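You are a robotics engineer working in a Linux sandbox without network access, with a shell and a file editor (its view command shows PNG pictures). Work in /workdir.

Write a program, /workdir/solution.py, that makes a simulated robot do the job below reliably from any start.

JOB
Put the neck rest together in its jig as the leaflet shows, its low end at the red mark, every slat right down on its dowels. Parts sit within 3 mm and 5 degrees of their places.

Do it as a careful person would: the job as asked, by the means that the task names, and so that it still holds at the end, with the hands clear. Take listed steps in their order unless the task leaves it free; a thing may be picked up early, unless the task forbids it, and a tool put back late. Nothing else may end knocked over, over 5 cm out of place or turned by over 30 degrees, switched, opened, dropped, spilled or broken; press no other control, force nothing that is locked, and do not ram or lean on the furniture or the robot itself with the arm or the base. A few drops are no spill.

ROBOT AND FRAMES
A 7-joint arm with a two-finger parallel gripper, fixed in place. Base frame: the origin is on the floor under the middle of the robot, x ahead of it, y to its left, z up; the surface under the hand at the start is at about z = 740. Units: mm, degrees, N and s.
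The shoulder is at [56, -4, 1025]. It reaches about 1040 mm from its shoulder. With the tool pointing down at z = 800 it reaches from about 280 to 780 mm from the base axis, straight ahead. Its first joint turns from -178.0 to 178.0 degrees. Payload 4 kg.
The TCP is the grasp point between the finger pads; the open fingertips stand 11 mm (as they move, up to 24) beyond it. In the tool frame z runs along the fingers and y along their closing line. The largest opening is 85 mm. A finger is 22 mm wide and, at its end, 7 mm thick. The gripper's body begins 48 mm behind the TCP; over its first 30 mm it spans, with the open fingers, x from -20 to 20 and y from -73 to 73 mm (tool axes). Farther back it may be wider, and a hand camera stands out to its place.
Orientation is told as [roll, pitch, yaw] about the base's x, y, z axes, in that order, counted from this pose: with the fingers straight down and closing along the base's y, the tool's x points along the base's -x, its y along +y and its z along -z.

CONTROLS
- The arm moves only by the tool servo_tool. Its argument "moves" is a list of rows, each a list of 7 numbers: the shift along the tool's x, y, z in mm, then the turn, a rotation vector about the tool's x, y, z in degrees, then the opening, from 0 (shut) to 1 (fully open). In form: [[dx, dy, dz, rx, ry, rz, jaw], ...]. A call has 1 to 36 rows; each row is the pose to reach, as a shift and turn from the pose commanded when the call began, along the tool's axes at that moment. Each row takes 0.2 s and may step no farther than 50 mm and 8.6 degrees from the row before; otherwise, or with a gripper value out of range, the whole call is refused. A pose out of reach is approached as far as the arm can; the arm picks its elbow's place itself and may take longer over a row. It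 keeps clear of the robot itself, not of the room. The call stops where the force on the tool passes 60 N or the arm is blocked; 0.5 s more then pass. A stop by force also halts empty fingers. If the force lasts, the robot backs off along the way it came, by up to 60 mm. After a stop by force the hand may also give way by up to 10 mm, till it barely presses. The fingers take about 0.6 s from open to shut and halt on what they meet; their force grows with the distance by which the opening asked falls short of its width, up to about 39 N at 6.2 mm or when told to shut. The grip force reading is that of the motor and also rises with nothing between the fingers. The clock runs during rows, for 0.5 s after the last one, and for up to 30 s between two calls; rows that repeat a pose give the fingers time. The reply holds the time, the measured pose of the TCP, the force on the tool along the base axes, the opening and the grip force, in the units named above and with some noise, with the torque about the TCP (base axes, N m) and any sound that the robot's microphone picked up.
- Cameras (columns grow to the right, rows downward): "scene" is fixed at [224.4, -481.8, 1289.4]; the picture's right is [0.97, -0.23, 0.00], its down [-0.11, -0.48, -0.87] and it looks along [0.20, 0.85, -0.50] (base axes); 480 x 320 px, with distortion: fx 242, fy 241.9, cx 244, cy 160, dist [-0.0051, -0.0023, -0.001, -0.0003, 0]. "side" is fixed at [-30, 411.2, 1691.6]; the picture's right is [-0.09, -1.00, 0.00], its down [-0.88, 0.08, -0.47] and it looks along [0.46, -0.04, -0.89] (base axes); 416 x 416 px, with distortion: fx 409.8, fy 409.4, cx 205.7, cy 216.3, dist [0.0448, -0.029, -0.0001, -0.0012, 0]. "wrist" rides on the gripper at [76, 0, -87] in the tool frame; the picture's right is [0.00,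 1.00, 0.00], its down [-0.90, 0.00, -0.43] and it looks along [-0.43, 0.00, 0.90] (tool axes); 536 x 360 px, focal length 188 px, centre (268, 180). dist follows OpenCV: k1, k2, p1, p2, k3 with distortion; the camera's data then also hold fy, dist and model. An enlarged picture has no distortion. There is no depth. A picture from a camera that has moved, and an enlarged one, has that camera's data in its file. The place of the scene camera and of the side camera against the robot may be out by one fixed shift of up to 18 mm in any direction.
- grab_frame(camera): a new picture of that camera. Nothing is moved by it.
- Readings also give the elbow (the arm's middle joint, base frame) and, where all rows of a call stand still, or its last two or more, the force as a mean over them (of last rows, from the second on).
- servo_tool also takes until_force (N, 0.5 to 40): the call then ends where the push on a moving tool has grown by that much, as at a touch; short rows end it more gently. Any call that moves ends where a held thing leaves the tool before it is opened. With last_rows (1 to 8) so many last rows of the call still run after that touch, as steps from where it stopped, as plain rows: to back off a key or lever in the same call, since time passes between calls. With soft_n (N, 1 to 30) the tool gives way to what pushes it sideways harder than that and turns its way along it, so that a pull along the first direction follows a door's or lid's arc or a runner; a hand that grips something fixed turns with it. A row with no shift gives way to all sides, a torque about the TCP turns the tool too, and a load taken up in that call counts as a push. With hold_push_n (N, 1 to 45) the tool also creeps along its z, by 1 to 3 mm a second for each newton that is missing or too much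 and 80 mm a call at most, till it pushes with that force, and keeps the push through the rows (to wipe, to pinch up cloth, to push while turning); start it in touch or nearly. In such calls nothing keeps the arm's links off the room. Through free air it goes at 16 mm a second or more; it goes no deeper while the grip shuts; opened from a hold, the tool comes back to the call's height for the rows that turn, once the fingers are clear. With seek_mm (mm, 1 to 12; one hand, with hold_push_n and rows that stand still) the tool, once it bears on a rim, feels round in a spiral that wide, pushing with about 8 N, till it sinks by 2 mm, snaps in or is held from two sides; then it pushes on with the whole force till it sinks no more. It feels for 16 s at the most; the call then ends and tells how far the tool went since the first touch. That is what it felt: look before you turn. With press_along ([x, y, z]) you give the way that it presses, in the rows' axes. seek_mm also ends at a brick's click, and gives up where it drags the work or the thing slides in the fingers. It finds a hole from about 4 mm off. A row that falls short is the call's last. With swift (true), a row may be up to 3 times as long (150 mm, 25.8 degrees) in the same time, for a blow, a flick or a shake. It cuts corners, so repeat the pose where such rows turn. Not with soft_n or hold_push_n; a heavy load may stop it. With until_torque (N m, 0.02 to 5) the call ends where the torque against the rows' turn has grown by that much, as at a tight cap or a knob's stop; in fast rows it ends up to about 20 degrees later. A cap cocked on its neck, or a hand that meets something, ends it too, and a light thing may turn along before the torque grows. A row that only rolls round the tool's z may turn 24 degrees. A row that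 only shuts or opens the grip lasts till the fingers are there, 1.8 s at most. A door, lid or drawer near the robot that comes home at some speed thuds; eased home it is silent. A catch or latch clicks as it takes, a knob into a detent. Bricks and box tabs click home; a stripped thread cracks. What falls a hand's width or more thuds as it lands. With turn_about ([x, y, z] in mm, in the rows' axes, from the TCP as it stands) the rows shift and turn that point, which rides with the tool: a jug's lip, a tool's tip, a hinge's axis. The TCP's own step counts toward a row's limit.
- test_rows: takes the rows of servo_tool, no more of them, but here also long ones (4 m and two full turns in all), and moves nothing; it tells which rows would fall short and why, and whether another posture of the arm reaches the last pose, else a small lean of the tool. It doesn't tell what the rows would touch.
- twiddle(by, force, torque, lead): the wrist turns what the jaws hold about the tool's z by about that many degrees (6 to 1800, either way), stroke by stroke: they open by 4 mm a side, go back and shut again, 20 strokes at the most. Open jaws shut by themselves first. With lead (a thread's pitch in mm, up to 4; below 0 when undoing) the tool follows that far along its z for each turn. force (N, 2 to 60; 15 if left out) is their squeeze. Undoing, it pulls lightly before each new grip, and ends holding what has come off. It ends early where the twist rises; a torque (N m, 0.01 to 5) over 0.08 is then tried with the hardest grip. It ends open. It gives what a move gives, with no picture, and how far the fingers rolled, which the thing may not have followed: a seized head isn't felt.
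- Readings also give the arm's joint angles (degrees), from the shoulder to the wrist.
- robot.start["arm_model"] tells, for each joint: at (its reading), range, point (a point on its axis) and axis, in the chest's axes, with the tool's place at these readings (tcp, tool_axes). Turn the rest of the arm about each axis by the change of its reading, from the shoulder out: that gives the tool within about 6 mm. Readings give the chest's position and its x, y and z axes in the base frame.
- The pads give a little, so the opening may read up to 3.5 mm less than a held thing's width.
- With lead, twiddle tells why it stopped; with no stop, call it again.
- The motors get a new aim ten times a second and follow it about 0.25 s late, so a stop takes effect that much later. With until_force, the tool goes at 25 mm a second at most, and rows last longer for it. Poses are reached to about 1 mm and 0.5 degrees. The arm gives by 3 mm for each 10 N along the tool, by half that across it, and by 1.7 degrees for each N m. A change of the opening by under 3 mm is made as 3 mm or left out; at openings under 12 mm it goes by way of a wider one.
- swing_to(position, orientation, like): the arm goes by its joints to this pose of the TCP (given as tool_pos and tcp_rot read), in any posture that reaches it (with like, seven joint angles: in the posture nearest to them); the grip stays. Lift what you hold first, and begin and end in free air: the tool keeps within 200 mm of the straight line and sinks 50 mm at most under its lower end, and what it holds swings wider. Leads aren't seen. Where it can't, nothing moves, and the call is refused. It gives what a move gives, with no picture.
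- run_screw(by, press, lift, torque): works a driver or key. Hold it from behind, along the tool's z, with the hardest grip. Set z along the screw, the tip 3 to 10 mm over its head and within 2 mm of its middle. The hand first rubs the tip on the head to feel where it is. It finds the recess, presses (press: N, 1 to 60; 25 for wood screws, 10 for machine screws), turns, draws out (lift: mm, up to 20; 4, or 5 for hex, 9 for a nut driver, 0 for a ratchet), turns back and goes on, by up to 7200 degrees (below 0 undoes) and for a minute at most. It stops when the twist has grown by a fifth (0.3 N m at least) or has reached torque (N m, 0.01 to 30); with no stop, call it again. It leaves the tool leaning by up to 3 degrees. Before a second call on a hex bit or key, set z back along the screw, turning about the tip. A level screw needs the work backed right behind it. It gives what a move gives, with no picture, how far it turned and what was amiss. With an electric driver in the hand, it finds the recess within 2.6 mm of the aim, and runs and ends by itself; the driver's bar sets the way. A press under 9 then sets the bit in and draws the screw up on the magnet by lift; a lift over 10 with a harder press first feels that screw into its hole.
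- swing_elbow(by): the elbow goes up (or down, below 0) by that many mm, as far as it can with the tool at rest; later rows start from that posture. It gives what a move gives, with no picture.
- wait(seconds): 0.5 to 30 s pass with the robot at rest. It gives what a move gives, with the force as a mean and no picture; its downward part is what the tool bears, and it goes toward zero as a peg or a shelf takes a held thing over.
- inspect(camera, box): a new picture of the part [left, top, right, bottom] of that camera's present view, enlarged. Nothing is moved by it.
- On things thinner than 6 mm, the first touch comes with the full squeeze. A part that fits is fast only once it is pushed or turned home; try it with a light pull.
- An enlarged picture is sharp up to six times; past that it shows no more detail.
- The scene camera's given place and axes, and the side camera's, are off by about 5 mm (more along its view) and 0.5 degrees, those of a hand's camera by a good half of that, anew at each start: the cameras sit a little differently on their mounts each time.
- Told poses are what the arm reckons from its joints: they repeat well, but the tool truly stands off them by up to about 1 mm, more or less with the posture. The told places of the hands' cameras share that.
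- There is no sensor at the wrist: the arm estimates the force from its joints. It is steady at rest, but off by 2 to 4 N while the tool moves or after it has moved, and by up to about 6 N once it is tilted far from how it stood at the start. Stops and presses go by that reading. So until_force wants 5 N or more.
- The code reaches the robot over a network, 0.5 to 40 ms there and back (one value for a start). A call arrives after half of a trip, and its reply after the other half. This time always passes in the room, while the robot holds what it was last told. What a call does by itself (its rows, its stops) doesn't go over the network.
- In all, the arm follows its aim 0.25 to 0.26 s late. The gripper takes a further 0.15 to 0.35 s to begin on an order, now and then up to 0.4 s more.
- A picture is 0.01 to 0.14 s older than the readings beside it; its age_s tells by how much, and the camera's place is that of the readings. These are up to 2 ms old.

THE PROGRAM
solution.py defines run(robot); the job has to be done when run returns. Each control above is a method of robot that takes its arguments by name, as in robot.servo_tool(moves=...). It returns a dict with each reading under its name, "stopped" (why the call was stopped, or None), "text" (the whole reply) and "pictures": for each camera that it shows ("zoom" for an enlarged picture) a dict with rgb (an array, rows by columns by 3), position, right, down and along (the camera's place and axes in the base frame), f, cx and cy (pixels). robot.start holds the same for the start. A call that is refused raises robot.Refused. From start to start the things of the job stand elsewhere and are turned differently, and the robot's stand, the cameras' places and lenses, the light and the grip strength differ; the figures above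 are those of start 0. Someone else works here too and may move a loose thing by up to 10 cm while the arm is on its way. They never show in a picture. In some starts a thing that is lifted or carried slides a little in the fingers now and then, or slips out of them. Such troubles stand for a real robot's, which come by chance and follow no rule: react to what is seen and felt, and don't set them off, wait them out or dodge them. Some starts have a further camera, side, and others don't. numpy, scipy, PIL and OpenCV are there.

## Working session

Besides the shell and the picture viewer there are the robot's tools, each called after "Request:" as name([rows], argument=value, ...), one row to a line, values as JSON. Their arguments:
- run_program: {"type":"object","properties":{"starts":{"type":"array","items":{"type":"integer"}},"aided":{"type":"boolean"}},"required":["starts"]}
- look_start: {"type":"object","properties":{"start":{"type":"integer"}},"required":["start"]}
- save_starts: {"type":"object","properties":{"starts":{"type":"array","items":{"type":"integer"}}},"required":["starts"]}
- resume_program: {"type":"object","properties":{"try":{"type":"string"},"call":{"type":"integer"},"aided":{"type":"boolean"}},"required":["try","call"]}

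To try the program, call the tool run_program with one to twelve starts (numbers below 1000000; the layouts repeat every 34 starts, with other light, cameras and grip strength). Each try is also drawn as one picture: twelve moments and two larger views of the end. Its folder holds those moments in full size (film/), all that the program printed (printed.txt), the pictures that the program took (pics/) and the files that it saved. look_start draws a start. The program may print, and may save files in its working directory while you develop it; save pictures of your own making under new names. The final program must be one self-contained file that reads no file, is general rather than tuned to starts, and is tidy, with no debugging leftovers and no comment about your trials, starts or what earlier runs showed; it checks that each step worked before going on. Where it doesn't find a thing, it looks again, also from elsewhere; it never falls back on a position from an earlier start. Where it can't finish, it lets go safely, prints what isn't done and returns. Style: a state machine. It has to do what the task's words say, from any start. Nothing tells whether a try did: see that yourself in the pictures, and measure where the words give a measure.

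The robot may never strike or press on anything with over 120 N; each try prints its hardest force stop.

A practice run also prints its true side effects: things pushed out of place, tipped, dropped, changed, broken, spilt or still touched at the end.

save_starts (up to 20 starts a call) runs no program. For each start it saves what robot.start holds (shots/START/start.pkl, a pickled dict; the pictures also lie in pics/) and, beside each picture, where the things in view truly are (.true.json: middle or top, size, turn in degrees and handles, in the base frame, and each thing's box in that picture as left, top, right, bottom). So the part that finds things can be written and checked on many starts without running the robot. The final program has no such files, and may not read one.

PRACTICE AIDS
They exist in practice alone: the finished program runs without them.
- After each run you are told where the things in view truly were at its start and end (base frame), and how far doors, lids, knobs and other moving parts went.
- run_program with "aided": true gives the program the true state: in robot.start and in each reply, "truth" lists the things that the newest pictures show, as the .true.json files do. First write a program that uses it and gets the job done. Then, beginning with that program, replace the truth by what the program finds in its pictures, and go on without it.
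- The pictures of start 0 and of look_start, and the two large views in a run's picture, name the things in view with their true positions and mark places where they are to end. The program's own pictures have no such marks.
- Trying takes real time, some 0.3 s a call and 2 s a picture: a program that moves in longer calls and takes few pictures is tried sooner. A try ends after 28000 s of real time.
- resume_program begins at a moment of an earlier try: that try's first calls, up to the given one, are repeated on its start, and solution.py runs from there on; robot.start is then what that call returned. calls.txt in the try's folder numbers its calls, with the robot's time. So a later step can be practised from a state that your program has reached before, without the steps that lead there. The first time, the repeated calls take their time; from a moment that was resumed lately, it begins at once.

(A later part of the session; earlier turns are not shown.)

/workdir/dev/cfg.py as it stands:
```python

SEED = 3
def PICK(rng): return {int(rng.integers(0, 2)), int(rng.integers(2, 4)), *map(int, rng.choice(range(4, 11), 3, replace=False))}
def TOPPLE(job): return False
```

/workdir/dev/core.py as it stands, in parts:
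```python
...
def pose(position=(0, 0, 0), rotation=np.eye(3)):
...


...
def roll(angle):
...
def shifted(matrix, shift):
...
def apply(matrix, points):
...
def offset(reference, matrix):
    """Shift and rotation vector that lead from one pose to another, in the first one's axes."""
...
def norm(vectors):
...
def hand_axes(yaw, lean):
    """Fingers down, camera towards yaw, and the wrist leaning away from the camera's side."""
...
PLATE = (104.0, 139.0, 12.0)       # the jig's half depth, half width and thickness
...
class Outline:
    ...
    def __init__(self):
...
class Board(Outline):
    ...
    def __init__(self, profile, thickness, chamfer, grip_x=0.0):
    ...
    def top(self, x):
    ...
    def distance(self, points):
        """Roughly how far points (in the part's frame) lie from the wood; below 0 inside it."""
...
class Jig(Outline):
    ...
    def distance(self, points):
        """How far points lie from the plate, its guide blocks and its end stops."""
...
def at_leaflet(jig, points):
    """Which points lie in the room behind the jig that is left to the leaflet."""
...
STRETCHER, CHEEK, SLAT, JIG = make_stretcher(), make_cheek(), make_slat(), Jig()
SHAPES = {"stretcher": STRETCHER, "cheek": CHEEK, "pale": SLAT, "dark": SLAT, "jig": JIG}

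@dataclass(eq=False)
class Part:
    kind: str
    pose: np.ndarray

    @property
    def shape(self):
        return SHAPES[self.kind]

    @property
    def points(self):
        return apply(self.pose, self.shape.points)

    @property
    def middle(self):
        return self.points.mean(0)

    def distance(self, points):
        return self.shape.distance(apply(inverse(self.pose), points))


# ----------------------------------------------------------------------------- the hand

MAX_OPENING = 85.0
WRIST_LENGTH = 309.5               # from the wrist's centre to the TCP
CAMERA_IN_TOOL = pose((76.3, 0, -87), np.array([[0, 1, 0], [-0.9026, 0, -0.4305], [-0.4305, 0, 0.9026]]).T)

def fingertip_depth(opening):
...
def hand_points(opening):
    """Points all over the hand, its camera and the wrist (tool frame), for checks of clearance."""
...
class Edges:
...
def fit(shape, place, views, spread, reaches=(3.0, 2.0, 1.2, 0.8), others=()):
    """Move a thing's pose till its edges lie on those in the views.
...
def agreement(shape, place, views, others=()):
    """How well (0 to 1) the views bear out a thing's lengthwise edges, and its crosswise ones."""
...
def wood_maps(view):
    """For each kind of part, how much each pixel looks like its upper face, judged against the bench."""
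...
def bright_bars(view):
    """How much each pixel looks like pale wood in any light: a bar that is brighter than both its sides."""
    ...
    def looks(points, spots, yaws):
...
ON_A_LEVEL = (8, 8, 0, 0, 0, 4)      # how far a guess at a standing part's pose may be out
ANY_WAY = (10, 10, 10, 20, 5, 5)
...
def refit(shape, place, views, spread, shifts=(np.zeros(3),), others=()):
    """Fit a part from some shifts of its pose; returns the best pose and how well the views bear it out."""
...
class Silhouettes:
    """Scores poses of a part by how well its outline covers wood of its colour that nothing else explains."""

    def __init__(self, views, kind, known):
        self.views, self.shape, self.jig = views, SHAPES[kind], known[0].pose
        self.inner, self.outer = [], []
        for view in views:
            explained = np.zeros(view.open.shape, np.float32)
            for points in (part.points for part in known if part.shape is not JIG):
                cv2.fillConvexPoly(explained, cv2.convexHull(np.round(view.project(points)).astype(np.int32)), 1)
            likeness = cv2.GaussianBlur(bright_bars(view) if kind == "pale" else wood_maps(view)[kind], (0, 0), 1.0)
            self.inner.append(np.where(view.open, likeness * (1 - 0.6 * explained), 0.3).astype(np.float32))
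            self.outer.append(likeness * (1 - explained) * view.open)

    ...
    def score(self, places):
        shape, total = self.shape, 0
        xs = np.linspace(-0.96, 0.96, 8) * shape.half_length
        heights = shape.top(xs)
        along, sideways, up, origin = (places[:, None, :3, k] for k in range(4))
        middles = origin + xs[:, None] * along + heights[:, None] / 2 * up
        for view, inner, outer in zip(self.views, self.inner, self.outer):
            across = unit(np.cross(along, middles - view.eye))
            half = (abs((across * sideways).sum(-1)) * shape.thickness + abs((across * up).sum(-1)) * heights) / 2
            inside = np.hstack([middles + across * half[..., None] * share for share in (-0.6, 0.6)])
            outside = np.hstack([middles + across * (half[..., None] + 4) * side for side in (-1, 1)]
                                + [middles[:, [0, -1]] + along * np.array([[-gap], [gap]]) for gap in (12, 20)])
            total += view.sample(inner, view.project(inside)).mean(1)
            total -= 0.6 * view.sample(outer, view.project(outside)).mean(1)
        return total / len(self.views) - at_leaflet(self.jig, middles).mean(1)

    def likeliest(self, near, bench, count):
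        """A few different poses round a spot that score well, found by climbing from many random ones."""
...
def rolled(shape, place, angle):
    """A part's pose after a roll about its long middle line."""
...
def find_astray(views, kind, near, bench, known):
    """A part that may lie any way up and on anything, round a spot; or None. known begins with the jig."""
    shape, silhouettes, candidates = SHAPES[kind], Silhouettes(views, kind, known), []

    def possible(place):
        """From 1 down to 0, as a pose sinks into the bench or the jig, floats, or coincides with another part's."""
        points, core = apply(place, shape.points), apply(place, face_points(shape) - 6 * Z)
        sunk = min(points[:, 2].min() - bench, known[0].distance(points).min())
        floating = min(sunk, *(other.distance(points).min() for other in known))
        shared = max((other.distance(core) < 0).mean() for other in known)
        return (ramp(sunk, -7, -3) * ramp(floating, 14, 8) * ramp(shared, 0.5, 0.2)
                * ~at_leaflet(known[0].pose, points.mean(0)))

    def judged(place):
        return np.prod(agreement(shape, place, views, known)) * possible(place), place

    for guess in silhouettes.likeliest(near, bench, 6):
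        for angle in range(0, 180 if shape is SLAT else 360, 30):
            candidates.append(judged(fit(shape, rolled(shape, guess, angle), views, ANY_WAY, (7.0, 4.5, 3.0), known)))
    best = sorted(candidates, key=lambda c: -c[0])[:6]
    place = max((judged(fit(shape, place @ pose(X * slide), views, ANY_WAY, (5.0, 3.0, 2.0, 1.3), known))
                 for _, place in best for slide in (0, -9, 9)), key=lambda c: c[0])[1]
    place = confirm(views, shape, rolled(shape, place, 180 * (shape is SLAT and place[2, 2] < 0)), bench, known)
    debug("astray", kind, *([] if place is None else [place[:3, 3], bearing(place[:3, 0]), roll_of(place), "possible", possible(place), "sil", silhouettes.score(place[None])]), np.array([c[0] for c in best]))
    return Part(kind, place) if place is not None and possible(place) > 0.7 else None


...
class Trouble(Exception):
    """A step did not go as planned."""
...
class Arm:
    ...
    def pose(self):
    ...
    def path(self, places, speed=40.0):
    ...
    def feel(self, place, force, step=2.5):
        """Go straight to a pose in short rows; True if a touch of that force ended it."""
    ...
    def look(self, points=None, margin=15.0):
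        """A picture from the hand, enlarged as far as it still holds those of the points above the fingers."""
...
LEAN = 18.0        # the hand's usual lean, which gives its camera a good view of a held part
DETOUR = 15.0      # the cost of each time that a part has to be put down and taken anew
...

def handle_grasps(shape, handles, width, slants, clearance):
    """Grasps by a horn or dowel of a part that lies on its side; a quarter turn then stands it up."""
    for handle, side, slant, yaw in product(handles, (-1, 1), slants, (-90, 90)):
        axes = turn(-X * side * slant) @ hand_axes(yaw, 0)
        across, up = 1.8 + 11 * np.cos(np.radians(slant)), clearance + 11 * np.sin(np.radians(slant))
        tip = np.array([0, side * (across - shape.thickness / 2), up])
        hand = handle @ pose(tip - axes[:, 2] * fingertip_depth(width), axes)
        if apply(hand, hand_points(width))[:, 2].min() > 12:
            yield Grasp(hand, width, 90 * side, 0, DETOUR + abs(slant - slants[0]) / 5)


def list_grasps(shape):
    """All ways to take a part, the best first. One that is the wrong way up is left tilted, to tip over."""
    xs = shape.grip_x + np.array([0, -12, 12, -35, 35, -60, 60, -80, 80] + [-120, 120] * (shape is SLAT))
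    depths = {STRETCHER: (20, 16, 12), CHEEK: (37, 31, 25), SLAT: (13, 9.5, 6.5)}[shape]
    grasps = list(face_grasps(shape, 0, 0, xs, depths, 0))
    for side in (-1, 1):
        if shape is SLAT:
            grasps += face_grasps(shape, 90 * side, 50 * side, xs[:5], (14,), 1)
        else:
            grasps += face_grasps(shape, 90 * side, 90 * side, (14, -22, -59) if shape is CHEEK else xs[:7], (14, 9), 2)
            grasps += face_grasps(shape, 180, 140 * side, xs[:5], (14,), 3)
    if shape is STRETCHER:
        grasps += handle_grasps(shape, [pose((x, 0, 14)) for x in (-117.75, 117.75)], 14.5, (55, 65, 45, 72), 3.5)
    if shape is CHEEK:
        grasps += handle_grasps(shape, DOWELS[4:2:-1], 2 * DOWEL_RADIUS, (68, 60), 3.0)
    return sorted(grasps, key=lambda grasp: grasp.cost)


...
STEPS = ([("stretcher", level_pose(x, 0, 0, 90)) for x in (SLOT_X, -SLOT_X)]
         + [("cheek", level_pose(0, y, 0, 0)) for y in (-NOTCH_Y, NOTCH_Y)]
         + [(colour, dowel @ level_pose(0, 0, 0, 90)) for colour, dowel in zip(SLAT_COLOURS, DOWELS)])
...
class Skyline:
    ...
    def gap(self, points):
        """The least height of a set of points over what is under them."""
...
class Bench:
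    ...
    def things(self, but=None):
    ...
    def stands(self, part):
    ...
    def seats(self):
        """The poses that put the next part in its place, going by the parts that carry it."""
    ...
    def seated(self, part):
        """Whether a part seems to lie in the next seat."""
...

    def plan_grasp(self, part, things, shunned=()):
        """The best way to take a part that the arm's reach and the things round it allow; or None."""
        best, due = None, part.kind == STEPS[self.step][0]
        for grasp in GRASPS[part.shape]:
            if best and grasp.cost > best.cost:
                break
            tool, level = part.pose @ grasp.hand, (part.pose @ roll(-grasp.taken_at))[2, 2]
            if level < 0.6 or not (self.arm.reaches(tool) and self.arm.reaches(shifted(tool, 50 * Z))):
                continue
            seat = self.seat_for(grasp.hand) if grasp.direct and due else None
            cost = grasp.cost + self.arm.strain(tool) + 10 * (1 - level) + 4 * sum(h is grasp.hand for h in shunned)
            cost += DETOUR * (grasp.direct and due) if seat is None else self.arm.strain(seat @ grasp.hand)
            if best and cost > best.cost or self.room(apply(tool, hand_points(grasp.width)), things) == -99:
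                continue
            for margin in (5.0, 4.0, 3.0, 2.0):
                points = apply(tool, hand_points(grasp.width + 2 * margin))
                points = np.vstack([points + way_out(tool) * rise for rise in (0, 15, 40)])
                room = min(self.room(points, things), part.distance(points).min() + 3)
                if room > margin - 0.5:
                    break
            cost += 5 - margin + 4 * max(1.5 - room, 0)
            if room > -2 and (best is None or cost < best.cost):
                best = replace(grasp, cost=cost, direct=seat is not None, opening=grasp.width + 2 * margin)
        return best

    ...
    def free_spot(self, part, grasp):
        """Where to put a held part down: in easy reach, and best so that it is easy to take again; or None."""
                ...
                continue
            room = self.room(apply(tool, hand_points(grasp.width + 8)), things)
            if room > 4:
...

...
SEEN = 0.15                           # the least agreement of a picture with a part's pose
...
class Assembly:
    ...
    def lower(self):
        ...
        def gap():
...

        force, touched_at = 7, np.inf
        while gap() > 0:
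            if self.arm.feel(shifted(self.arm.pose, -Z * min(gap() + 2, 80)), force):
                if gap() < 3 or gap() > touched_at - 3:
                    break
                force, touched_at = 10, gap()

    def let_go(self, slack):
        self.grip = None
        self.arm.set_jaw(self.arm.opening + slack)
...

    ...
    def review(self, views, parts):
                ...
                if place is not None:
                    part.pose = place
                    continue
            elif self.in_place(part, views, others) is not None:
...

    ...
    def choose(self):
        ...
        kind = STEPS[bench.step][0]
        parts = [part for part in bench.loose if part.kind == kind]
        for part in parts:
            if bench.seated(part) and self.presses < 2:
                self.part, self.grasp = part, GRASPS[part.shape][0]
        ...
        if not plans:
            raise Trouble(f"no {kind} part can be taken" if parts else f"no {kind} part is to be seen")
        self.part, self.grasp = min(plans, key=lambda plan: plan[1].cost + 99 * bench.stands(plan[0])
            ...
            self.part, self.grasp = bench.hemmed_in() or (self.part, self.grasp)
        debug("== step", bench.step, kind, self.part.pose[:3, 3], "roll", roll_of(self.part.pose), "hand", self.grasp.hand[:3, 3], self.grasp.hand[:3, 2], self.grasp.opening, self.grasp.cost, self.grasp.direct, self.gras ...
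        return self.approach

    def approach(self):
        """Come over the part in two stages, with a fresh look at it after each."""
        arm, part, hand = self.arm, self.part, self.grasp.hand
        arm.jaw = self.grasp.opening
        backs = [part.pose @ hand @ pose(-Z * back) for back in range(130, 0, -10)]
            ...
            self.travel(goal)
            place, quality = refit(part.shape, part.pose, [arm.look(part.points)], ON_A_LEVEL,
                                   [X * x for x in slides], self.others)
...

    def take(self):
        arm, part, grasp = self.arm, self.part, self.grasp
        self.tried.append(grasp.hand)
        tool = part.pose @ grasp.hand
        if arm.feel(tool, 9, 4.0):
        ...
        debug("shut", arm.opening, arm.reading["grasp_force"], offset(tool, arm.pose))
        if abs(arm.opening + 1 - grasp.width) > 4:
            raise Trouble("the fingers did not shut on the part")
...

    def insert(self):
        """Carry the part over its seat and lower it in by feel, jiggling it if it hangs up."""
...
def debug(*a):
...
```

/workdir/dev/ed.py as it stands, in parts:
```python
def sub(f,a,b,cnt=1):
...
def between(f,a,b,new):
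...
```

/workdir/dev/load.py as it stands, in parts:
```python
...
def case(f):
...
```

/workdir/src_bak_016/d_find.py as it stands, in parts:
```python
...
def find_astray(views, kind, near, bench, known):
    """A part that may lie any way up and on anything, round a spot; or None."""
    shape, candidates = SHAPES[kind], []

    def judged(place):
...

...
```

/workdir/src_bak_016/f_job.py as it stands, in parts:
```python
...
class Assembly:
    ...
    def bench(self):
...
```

```bash
cd /workdir && cat > /tmp/e4.py <<'P'
import sys; sys.path.insert(0,'dev')
from ed import *
between('g_job.py', '        force, touched_at = 7, np.inf', '    def let_go', '''        force, touched_at = 7, np.inf
        for _ in range(8):
            touched = self.arm.feel(shifted(self.arm.pose, -Z * np.clip(gap() + 2, 1, 80)), force)
            if gap() < 4 or touched and gap() > touched_at - 3:
                break
            if touched:
                force, touched_at = 10, gap()

''')
between('f_plan.py', '@dataclass(eq=False)\nclass Grasp', 'def handle_grasps', '''@dataclass(eq=False)
class Grasp:
    hand: np.ndarray       # the tool's pose in the part's frame
    span: float            # of the wood between the open fingers
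    width: float           # and the least that it may be between the shut ones
    taken_at: float        # the part's roll when it is taken
    left_at: float         # and when it is put down
    cost: float
    direct: bool = False   # whether the part can go straight into the jig, held like this
    opening: float = 0.0


def face_grasps(shape, taken_at, left_at, xs, depths, detours, leans=(LEAN, 10, 2, 25, 32, 40, 48)):
    """Grasps across a part, from over whatever is up at a given roll: a long face, or else an edge."""
    cos, sin = abs(roll(taken_at)[1, 1:3])
    for x, depth, yaw, lean in product(xs, depths, (0, 180), leans):
        section = np.array([shape.thickness, shape.top(x + 11 * sin)])
        span, height, axes = round(section @ (cos, sin), 1), section @ (sin, cos), hand_axes(yaw, lean)
        tip = Z * (height / 2 - depth + 11 * np.sin(np.radians(lean)))
        hand = pose((x, 0, section[1] / 2)) @ roll(-taken_at) @ pose(tip - axes[:, 2] * fingertip_depth(span), axes)
        direct = not detours and abs(x - xs[0]) < 40
        cost = abs(lean - LEAN) / 5 + abs(x - xs[0]) / 8 + (depths[0] - depth) / 3 + DETOUR * max(detours, not direct)
        yield Grasp(hand, span, section.min() if taken_at % 90 else span, taken_at, left_at, cost, direct)


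''')
sub('f_plan.py', 'yield Grasp(hand, width, 90 * side, 0,', 'yield Grasp(hand, width, width, 90 * side, 0,')
sub('f_plan.py', '''    if shape is STRETCHER:
        grasps += handle''', '''        for angle in (65, 45, 25) * (shape is not CHEEK):
            left_at = min(angle, 50) if shape is SLAT else angle
            grasps += face_grasps(shape, angle * side, left_at * side, xs[[0, 3, 4]], (22, 17, 12), 2, (LEAN, 2, 35))
    if shape is STRETCHER:
        grasps += handle''')
sub('f_plan.py', 'apply(tool, hand_points(grasp.width))', 'apply(tool, hand_points(grasp.span))')
sub('f_plan.py', 'hand_points(grasp.width + 2 * margin)', 'hand_points(grasp.span + 2 * margin)')
sub('f_plan.py', 'opening=grasp.width + 2 * margin', 'opening=grasp.span + 2 * margin')
sub('f_plan.py', 'hand_points(grasp.width + 8)', 'hand_points(grasp.span + 8)')
sub('g_job.py', 'if abs(arm.opening + 1 - grasp.width) > 4:', 'if not grasp.width - 5 < arm.opening < grasp.span + 3:')
sub('g_job.py', '        self.tried.append(grasp.hand)\n', '')
sub('g_job.py', '''        debug("== step"''', '''        self.tried.append(self.grasp.hand)
        debug("== step"''')
sub('g_job.py', '''        parts = [part for part in bench.loose if part.kind == kind]
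''', '''        parts = [part for part in bench.loose if bench.in_the_way(part)]
        parts = parts or [part for part in bench.loose if part.kind == kind]
''')
sub('g_job.py', "            if bench.seated(part) and self.presses < 2:", "            if part.kind == kind and bench.seated(part) and self.presses < 2:")
sub('g_job.py', '''f"no {kind} part can be taken" if parts''', '''f"a {parts[0].kind} part cannot be taken" if parts''')
sub('f_plan.py', '''    def plan_grasp(self''', '''    def in_the_way(self, part):
        """Whether a part lies in the next seat or just over it."""
        points = apply(self.seats()[0], SHAPES[STEPS[self.step][0]].points)
        return min(part.distance(points + Z * rise).min() for rise in (0, 15, 30)) < 2

    def plan_grasp(self''')
between('g_job.py', '''            place, quality = refit(part.shape, part.pose, [arm.look(part.points)], ON_A_LEVEL,''', '''            part.pose = place
            goal = self.clear''', '''            views = [arm.look(part.points)]
            place, quality = refit(part.shape, part.pose, views, ON_A_LEVEL, [X * x for x in slides], self.others)
            debug("approach", offset(part.pose, place), quality, arm.reading["joint angles"])
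            if quality < SEEN and (bench.stands(part) and self.grasp.direct
                                   or agreement(part.shape, place, views, self.others)[0] < 0.4):
                raise Trouble("the part is no longer where it was seen")
''')
sub('g_job.py', "        arm, part, hand = self.arm, self.part, self.grasp.hand\n", "        arm, bench, part, hand = self.arm, self.bench, self.part, self.grasp.hand\n")
# both maps for pale wood
sub('d_find.py', '''    def __init__(self, views, kind, known):
        self.views, self.shape, self.jig = views, SHAPES[kind], known[0].pose
''', '''    def __init__(self, views, maps, shape, known):
        self.views, self.shape, self.jig = views, shape, known[0].pose
''')
sub('d_find.py', '''        for view in views:
            explained =''', '''        for view, likeness in zip(views, maps):
            explained =''')
sub('d_find.py', '''cv2.GaussianBlur(bright_bars(view) if kind == "pale" else wood_maps(view)[kind], (0, 0), 1.0)''', '''cv2.GaussianBlur(likeness, (0, 0), 1.0)''')
sub('d_find.py', "        return total / len(self.views) - at_leaflet(self.jig, middles).mean(1)", '''        sunk = middles[..., 2] < self.jig[2, 3] - PLATE[2]
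        return total / len(self.views) - (sunk | at_leaflet(self.jig, middles)).mean(1)''')
sub('d_find.py', '''    shape, silhouettes, candidates = SHAPES[kind], Silhouettes(views, kind, known), []
''', '''    shape, candidates = SHAPES[kind], []
''')
sub('d_find.py', '''    for guess in silhouettes.likeliest(near, bench, 6):
        for angle in range(0, 180 if shape is SLAT else 360, 30):
            candidates.append(judged(fit(shape, rolled(shape, guess, angle), views, ANY_WAY, (7.0, 4.5, 3.0), known)))
''', '''    looks = [[wood_maps(view)[kind] for view in views]]
    if kind == "pale":
        looks.append([np.maximum(wood / 2, bright_bars(view)) for view, wood in zip(views, looks[0])])
    for maps in looks:
        for guess, angle in product(Silhouettes(views, maps, shape, known).likeliest(near, bench, 6),
                                    range(0, 180 if shape is SLAT else 360, 30)):
            candidates.append(judged(fit(shape, rolled(shape, guess, angle), views, ANY_WAY, (7.0, 4.5, 3.0), known)))
''')
sub('d_find.py', ''', "sil", silhouettes.score(place[None])]''', ']')
P
python3 /tmp/e4.py && ./mk.sh dev/drop_main.py dev/cfg.py && cat > dev/reg.py <<'P'
from load import *
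import core,time
core.debug=lambda *a:None
N={'stretcher':'stretcher','cheek':'cheek','pale':'pale','dark':'dark'}
for f in sorted(sum((glob.glob(a) for a in sys.argv[1:]),[])):
    vs,kind,near,level,known,res,b,T=case(f)
    T=[t for t in T if kind in t['name'] and all(norm(apply(k.pose,Z*k.shape.height/2)-t['centre'])>6 for k in known if k.kind==kind)]
    t0=time.time(); p=find_astray(vs,kind,near,level,known); t0=time.time()-t0
    err=None if p is None else round(min([norm(apply(p.pose,Z*p.shape.height/2)-t['centre']) for t in T]+[999]),1)
    g=None
    if p and b.placed.count(None): g=b.plan_grasp(p,b.things())
    print(f[5:],'truth',[(t['centre'],t['tilt']) for t in T[:1]],'old',res is not None,'err',err,p and round(np.prod(agreement(p.shape,p.pose,vs,known)),2),g and (g.taken_at,round(g.cost),g.direct),f'{t0:.1f}s',flush=True)
P
timeout 570 python3 dev/reg.py 'runs/023*/astray*.pkl'
```

```text
023_start17/astray_146_cheek.pkl truth [([193.0, 788.0, 793.0], 0)] old False err None None None 19.2s
023_start17/astray_185_pale.pkl truth [([562.0, 213.0, 747.0], 180)] old True err 0.9 0.53 (0, 3, True) 11.3s
023_start17/astray_224_dark.pkl truth [([397.0, 383.0, 815.0], 7)] old True err 1.6 0.43 (0, 3, True) 7.7s
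023_start17/astray_306_pale.pkl truth [([494.0, 421.0, 841.0], 54)] old False err 2.3 0.38 (-65, 32, False) 11.5s
023_start17/astray_310_pale.pkl truth [([494.0, 421.0, 841.0], 54)] old False err 43.0 0.21 (0, 9, True) 7.4s
023_start17/astray_314_pale.pkl truth [([494.0, 421.0, 841.0], 54)] old False err None None None 7.6s
023_start17/astray_318_pale.pkl truth [([494.0, 421.0, 841.0], 54)] old False err None None None 7.9s
023_start17/astray_322_pale.pkl truth [([494.0, 421.0, 841.0], 54)] old False err None None None 7.8s
023_start17/astray_327_pale.pkl truth [([494.0, 421.0, 841.0], 54)] old False err 69.7 0.37 (0, 4, True) 7.1s
023_start17/astray_331_pale.pkl truth [([494.0, 421.0, 841.0], 54)] old False err None None None 8.1s
023_start17/astray_335_pale.pkl truth [([494.0, 421.0, 841.0], 54)] old True err 32.7 0.2 (0, 29, False) 7.8s
023_start17/astray_49_stretcher.pkl truth [([395.0, 511.0, 766.0], 0)] old True err 1.4 0.36 (0, 2, True) 12.1s
023_start17/astray_642_pale.pkl truth [([458.0, 357.0, 820.0], 16)] old True err 1.9 0.51 (0, 5, True) 11.9s
023_start17/astray_86_stretcher.pkl truth [([346.0, 544.0, 754.0], 0)] old True err 1.1 0.36 (0, 2, True) 12.3s
023_start2/astray_130_cheek.pkl truth [([210.0, 537.0, 765.0], 90)] old True err 1.0 0.27 (90, 16, False) 18.4s
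023_start2/astray_155_cheek.pkl truth [([364.0, 339.0, 790.0], 90)] old True err 1.4 0.37 (-90, 16, False) 19.2s
023_start2/astray_177_cheek.pkl truth [([380.0, 323.0, 833.0], 0)] old True err 1.7 0.32 (0, 2, True) 19.1s
023_start2/astray_232_pale.pkl truth [([342.0, 261.0, 802.0], 25)] old True err 1.2 0.39 (0, 4, True) 11.2s
023_start2/astray_328_pale.pkl truth [([305.0, 544.0, 747.0], 0)] old True err 0.4 0.43 (0, 2, True) 11.4s
023_start2/astray_387_pale.pkl truth [([562.0, 137.0, 747.0], 0)] old True err 1.0 0.46 (0, 4, True) 11.2s
023_start2/astray_456_pale.pkl truth [([648.0, 125.0, 747.0], 0)] old True err 1.1 0.45 (0, 2, True) 11.4s
023_start2/astray_66_stretcher.pkl truth [([244.0, 489.0, 748.0], 90)] old True err 1.5 0.38 (90, 18, False) 11.7s
023_start27/astray_151_cheek.pkl truth [([352.0, 531.0, 798.0], 61)] old True err 1.4 0.36 (90, 17, False) 18.1s
023_start27/astray_151_pale.pkl truth [([243.0, 710.0, 747.0], 0)] old False err 1.1 0.43 (0, 0, False) 11.4s
023_start27/astray_172_cheek.pkl truth [([353.0, 529.0, 790.0], 90)] old True err 1.4 0.4 (90, 16, False) 18.5s
023_start27/astray_195_cheek.pkl truth [([783.0, 136.0, 762.0], 77)] old True err 1.8 0.35 (-90, 16, False) 18.0s
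023_start27/astray_293_pale.pkl truth [([434.0, 390.0, 812.0], 36)] old True err 1.1 0.47 (0, 9, True) 11.8s
023_start27/astray_350_pale.pkl truth [([426.0, 437.0, 827.0], 6)] old True err 1.2 0.51 (0, 3, True) 11.4s
023_start27/astray_435_pale.pkl truth [([731.0, 151.0, 747.0], 0)] old True err 1.6 0.48 (0, 4, True) 11.5s
023_start27/astray_47_stretcher.pkl truth [([281.0, 590.0, 748.0], 90)] old True err 0.7 0.44 (-90, 16, False) 12.1s
023_start6/astray_116_cheek.pkl truth [([540.0, 342.0, 790.0], 90)] old True err 1.2 0.4 (90, 16, False) 19.0s
023_start6/astray_235_pale.pkl truth [([578.0, 261.0, 822.0], 47)] old True err 1.5 0.5 (0, 10, True) 12.1s
023_start6/astray_282_pale.pkl truth [([684.0, 235.0, 801.0], 25)] old True err 1.3 0.42 (0, 3, True) 12.5s
023_start6/astray_340_dark.pkl truth [([303.0, 573.0, 747.0], 0)] old True err 1.0 0.51 (0, 2, True) 7.6s
023_start6/astray_52_stretcher.pkl truth [([579.0, 395.0, 776.0], 0)] old True err 1.0 0.44 (0, 3, True) 11.9s
023_start7/astray_43_stretcher.pkl truth [([418.0, 166.0, 754.0], 0)] old True err 1.0 0.35 (0, 7, True) 12.4s
023_start7/astray_62_stretcher.pkl truth [([431.0, 159.0, 748.0], 90)] old True err 1.2 0.39 (-90, 58, False) 12.1s
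```

```bash
cd /workdir && ls && wc -l src/*.py && cat mk.sh && cat dev/drop_main.py dev/cfg.py dev/footer.py dev/debug.py
```

```text
dev
mk.sh
mont.py
pics
runs
shots
solution.py
src
src_bak_016
start0
view
   14 src/a_head.py
  326 src/b_geom.py
  186 src/c_view.py
  238 src/d_find.py
  209 src/e_arm.py
  267 src/f_plan.py
  414 src/g_job.py
 1654 total
#!/bin/bash
cd /workdir
python3 - "$@" <<'P'
import glob,sys
t='\n\n\n'.join(open(f).read().strip('\n') for f in sorted(glob.glob('src/[a-z]_*.py')))+'\n'
open('dev/core.py','w').write(t+open('dev/debug.py').read())
open('solution.py','w').write(t+open('dev/debug.py').read()+''.join(open(f).read() for f in sys.argv[1:])+open('dev/footer.py').read())
P


# ---- forced drops (development only)
_travel = Assembly.travel
_state = {}
def _dropping_travel(self, goal):
    if 'rng' not in _state:
        _state['rng'] = rng = np.random.default_rng(int(self.arm.robot.start['pictures']['wrist']['rgb'].sum()) + SEED)
        _state['steps'] = PICK(rng)
        debug('DROP STEPS', _state['steps'])
    if self.grip is not None and self.seat is not None and self.bench.step in _state['steps']:
        _state['steps'].remove(self.bench.step)
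        arm, rng = self.arm, _state['rng']
        points = np.vstack([hand_points(round(arm.opening)), apply(self.grip, self.part.shape.points)])
        rows = self.bench.route(goal, points, self.part, 20.0 if self.part.shape is CHEEK else 25.0)
        k = min(int(rng.integers(4, len(rows) + 1)), 35)
        start = arm.pose
        rows = rows[:k]
        if TOPPLE(self):
            arm.follow(rows)
            held = self.held
            side = rng.choice([-1, 1])
            arm.move(shifted(held @ roll(35 * side) @ inverse(self.grip), 6 * Z))
        else:
            arm.reading = arm.robot.servo_tool(moves=[[*offset(start, p).tolist(), 0.0 if i < k - 3 else (arm.opening + 8) / 85] for i, p in enumerate(rows)])
        arm.set_jaw(self.grasp.width + 8)
        debug('FORCED DROP', k, len(rows), arm.opening, self.held[:3, 3])
        self.part.pose, self.grip = self.held, None
        raise Trouble('forced drop')
    return _travel(self, goal)
Assembly.travel = _dropping_travel

SEED = 3
def PICK(rng): return {int(rng.integers(0, 2)), int(rng.integers(2, 4)), *map(int, rng.choice(range(4, 11), 3, replace=False))}
def TOPPLE(job): return False


# ---- development recorder (not part of the program)
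import pickle as _pickle, time as _time, traceback as _tb
class _Rec:
    def __init__(s, robot):
        s._r = robot; s.start = robot.start; s.Refused = robot.Refused; s.log = [('start', {}, robot.start)]
    def __getattr__(s, name):
        f = getattr(s._r, name)
        def call(**kw):
            r = f(**kw); s.log.append((name, kw, r)); return r
        return call
_run = run
def run(robot):
    rec = _Rec(robot); _REC.append(rec)
    try:
        _run(rec)
    finally:
        import cv2 as _cv
        out = []
        for n, kw, r in rec.log:
            r = dict(r); r['pictures'] = {k: {**p, 'rgb': _cv.imencode('.png', p['rgb'])[1]} for k, p in r.get('pictures', {}).items()}
            out.append((n, kw, r))
        _pickle.dump(out, open('rec.pkl', 'wb'))

_fa = find_astray
def find_astray(views, kind, near, bench, known):
    r = _fa(views, kind, near, bench, known)
    log = _REC[0].log
    ids = [i for i, (n, kw, x) in enumerate(log) if n in ('inspect', 'grab_frame')][-len(views):]
    _pickle.dump((ids, kind, near, bench, [(p.kind, p.pose) for p in known], r and r.pose), open(f'astray_{len(log)}_{kind}.pkl', 'wb'))
    return r

def debug(*a):
    np.set_printoptions(precision=2, suppress=True, linewidth=200, legacy='1.25')
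    print(f'[{len(_REC[0].log) if _REC else 0}]', *[round(float(x), 2) if isinstance(x, (float, np.floating)) else np.array(x) if isinstance(x, tuple) else x for x in a], file=_LOG, flush=True)
_REC = []
import sys as _sys
_LOG = open('debug.txt', 'w') if __name__ != 'core' else _sys.stdout


def debug_held(job):
    held = job.held
    if not _REC: return
    debug("HELD", job.part.kind, apply(held, Z * job.part.shape.height / 2), bearing(held[:3, 0]), np.degrees(np.arccos(min(held[2, 2], 1))))
    for n, kw, r in _REC[0].log[::-1][:1]:
        for t in r.get("truth", {}).get("things", []) if isinstance(r.get("truth"), dict) else r.get("truth", []):
            d = np.array(t.get("centre", (0, 0, 0))) - apply(held, Z * job.part.shape.height / 2)
            if norm(d) < 28:
                debug("   truth", t["name"], "in part", d @ held[:3, :3], "in tool", d @ job.arm.pose[:3, :3], t["yaw"], t["tilt"])
```

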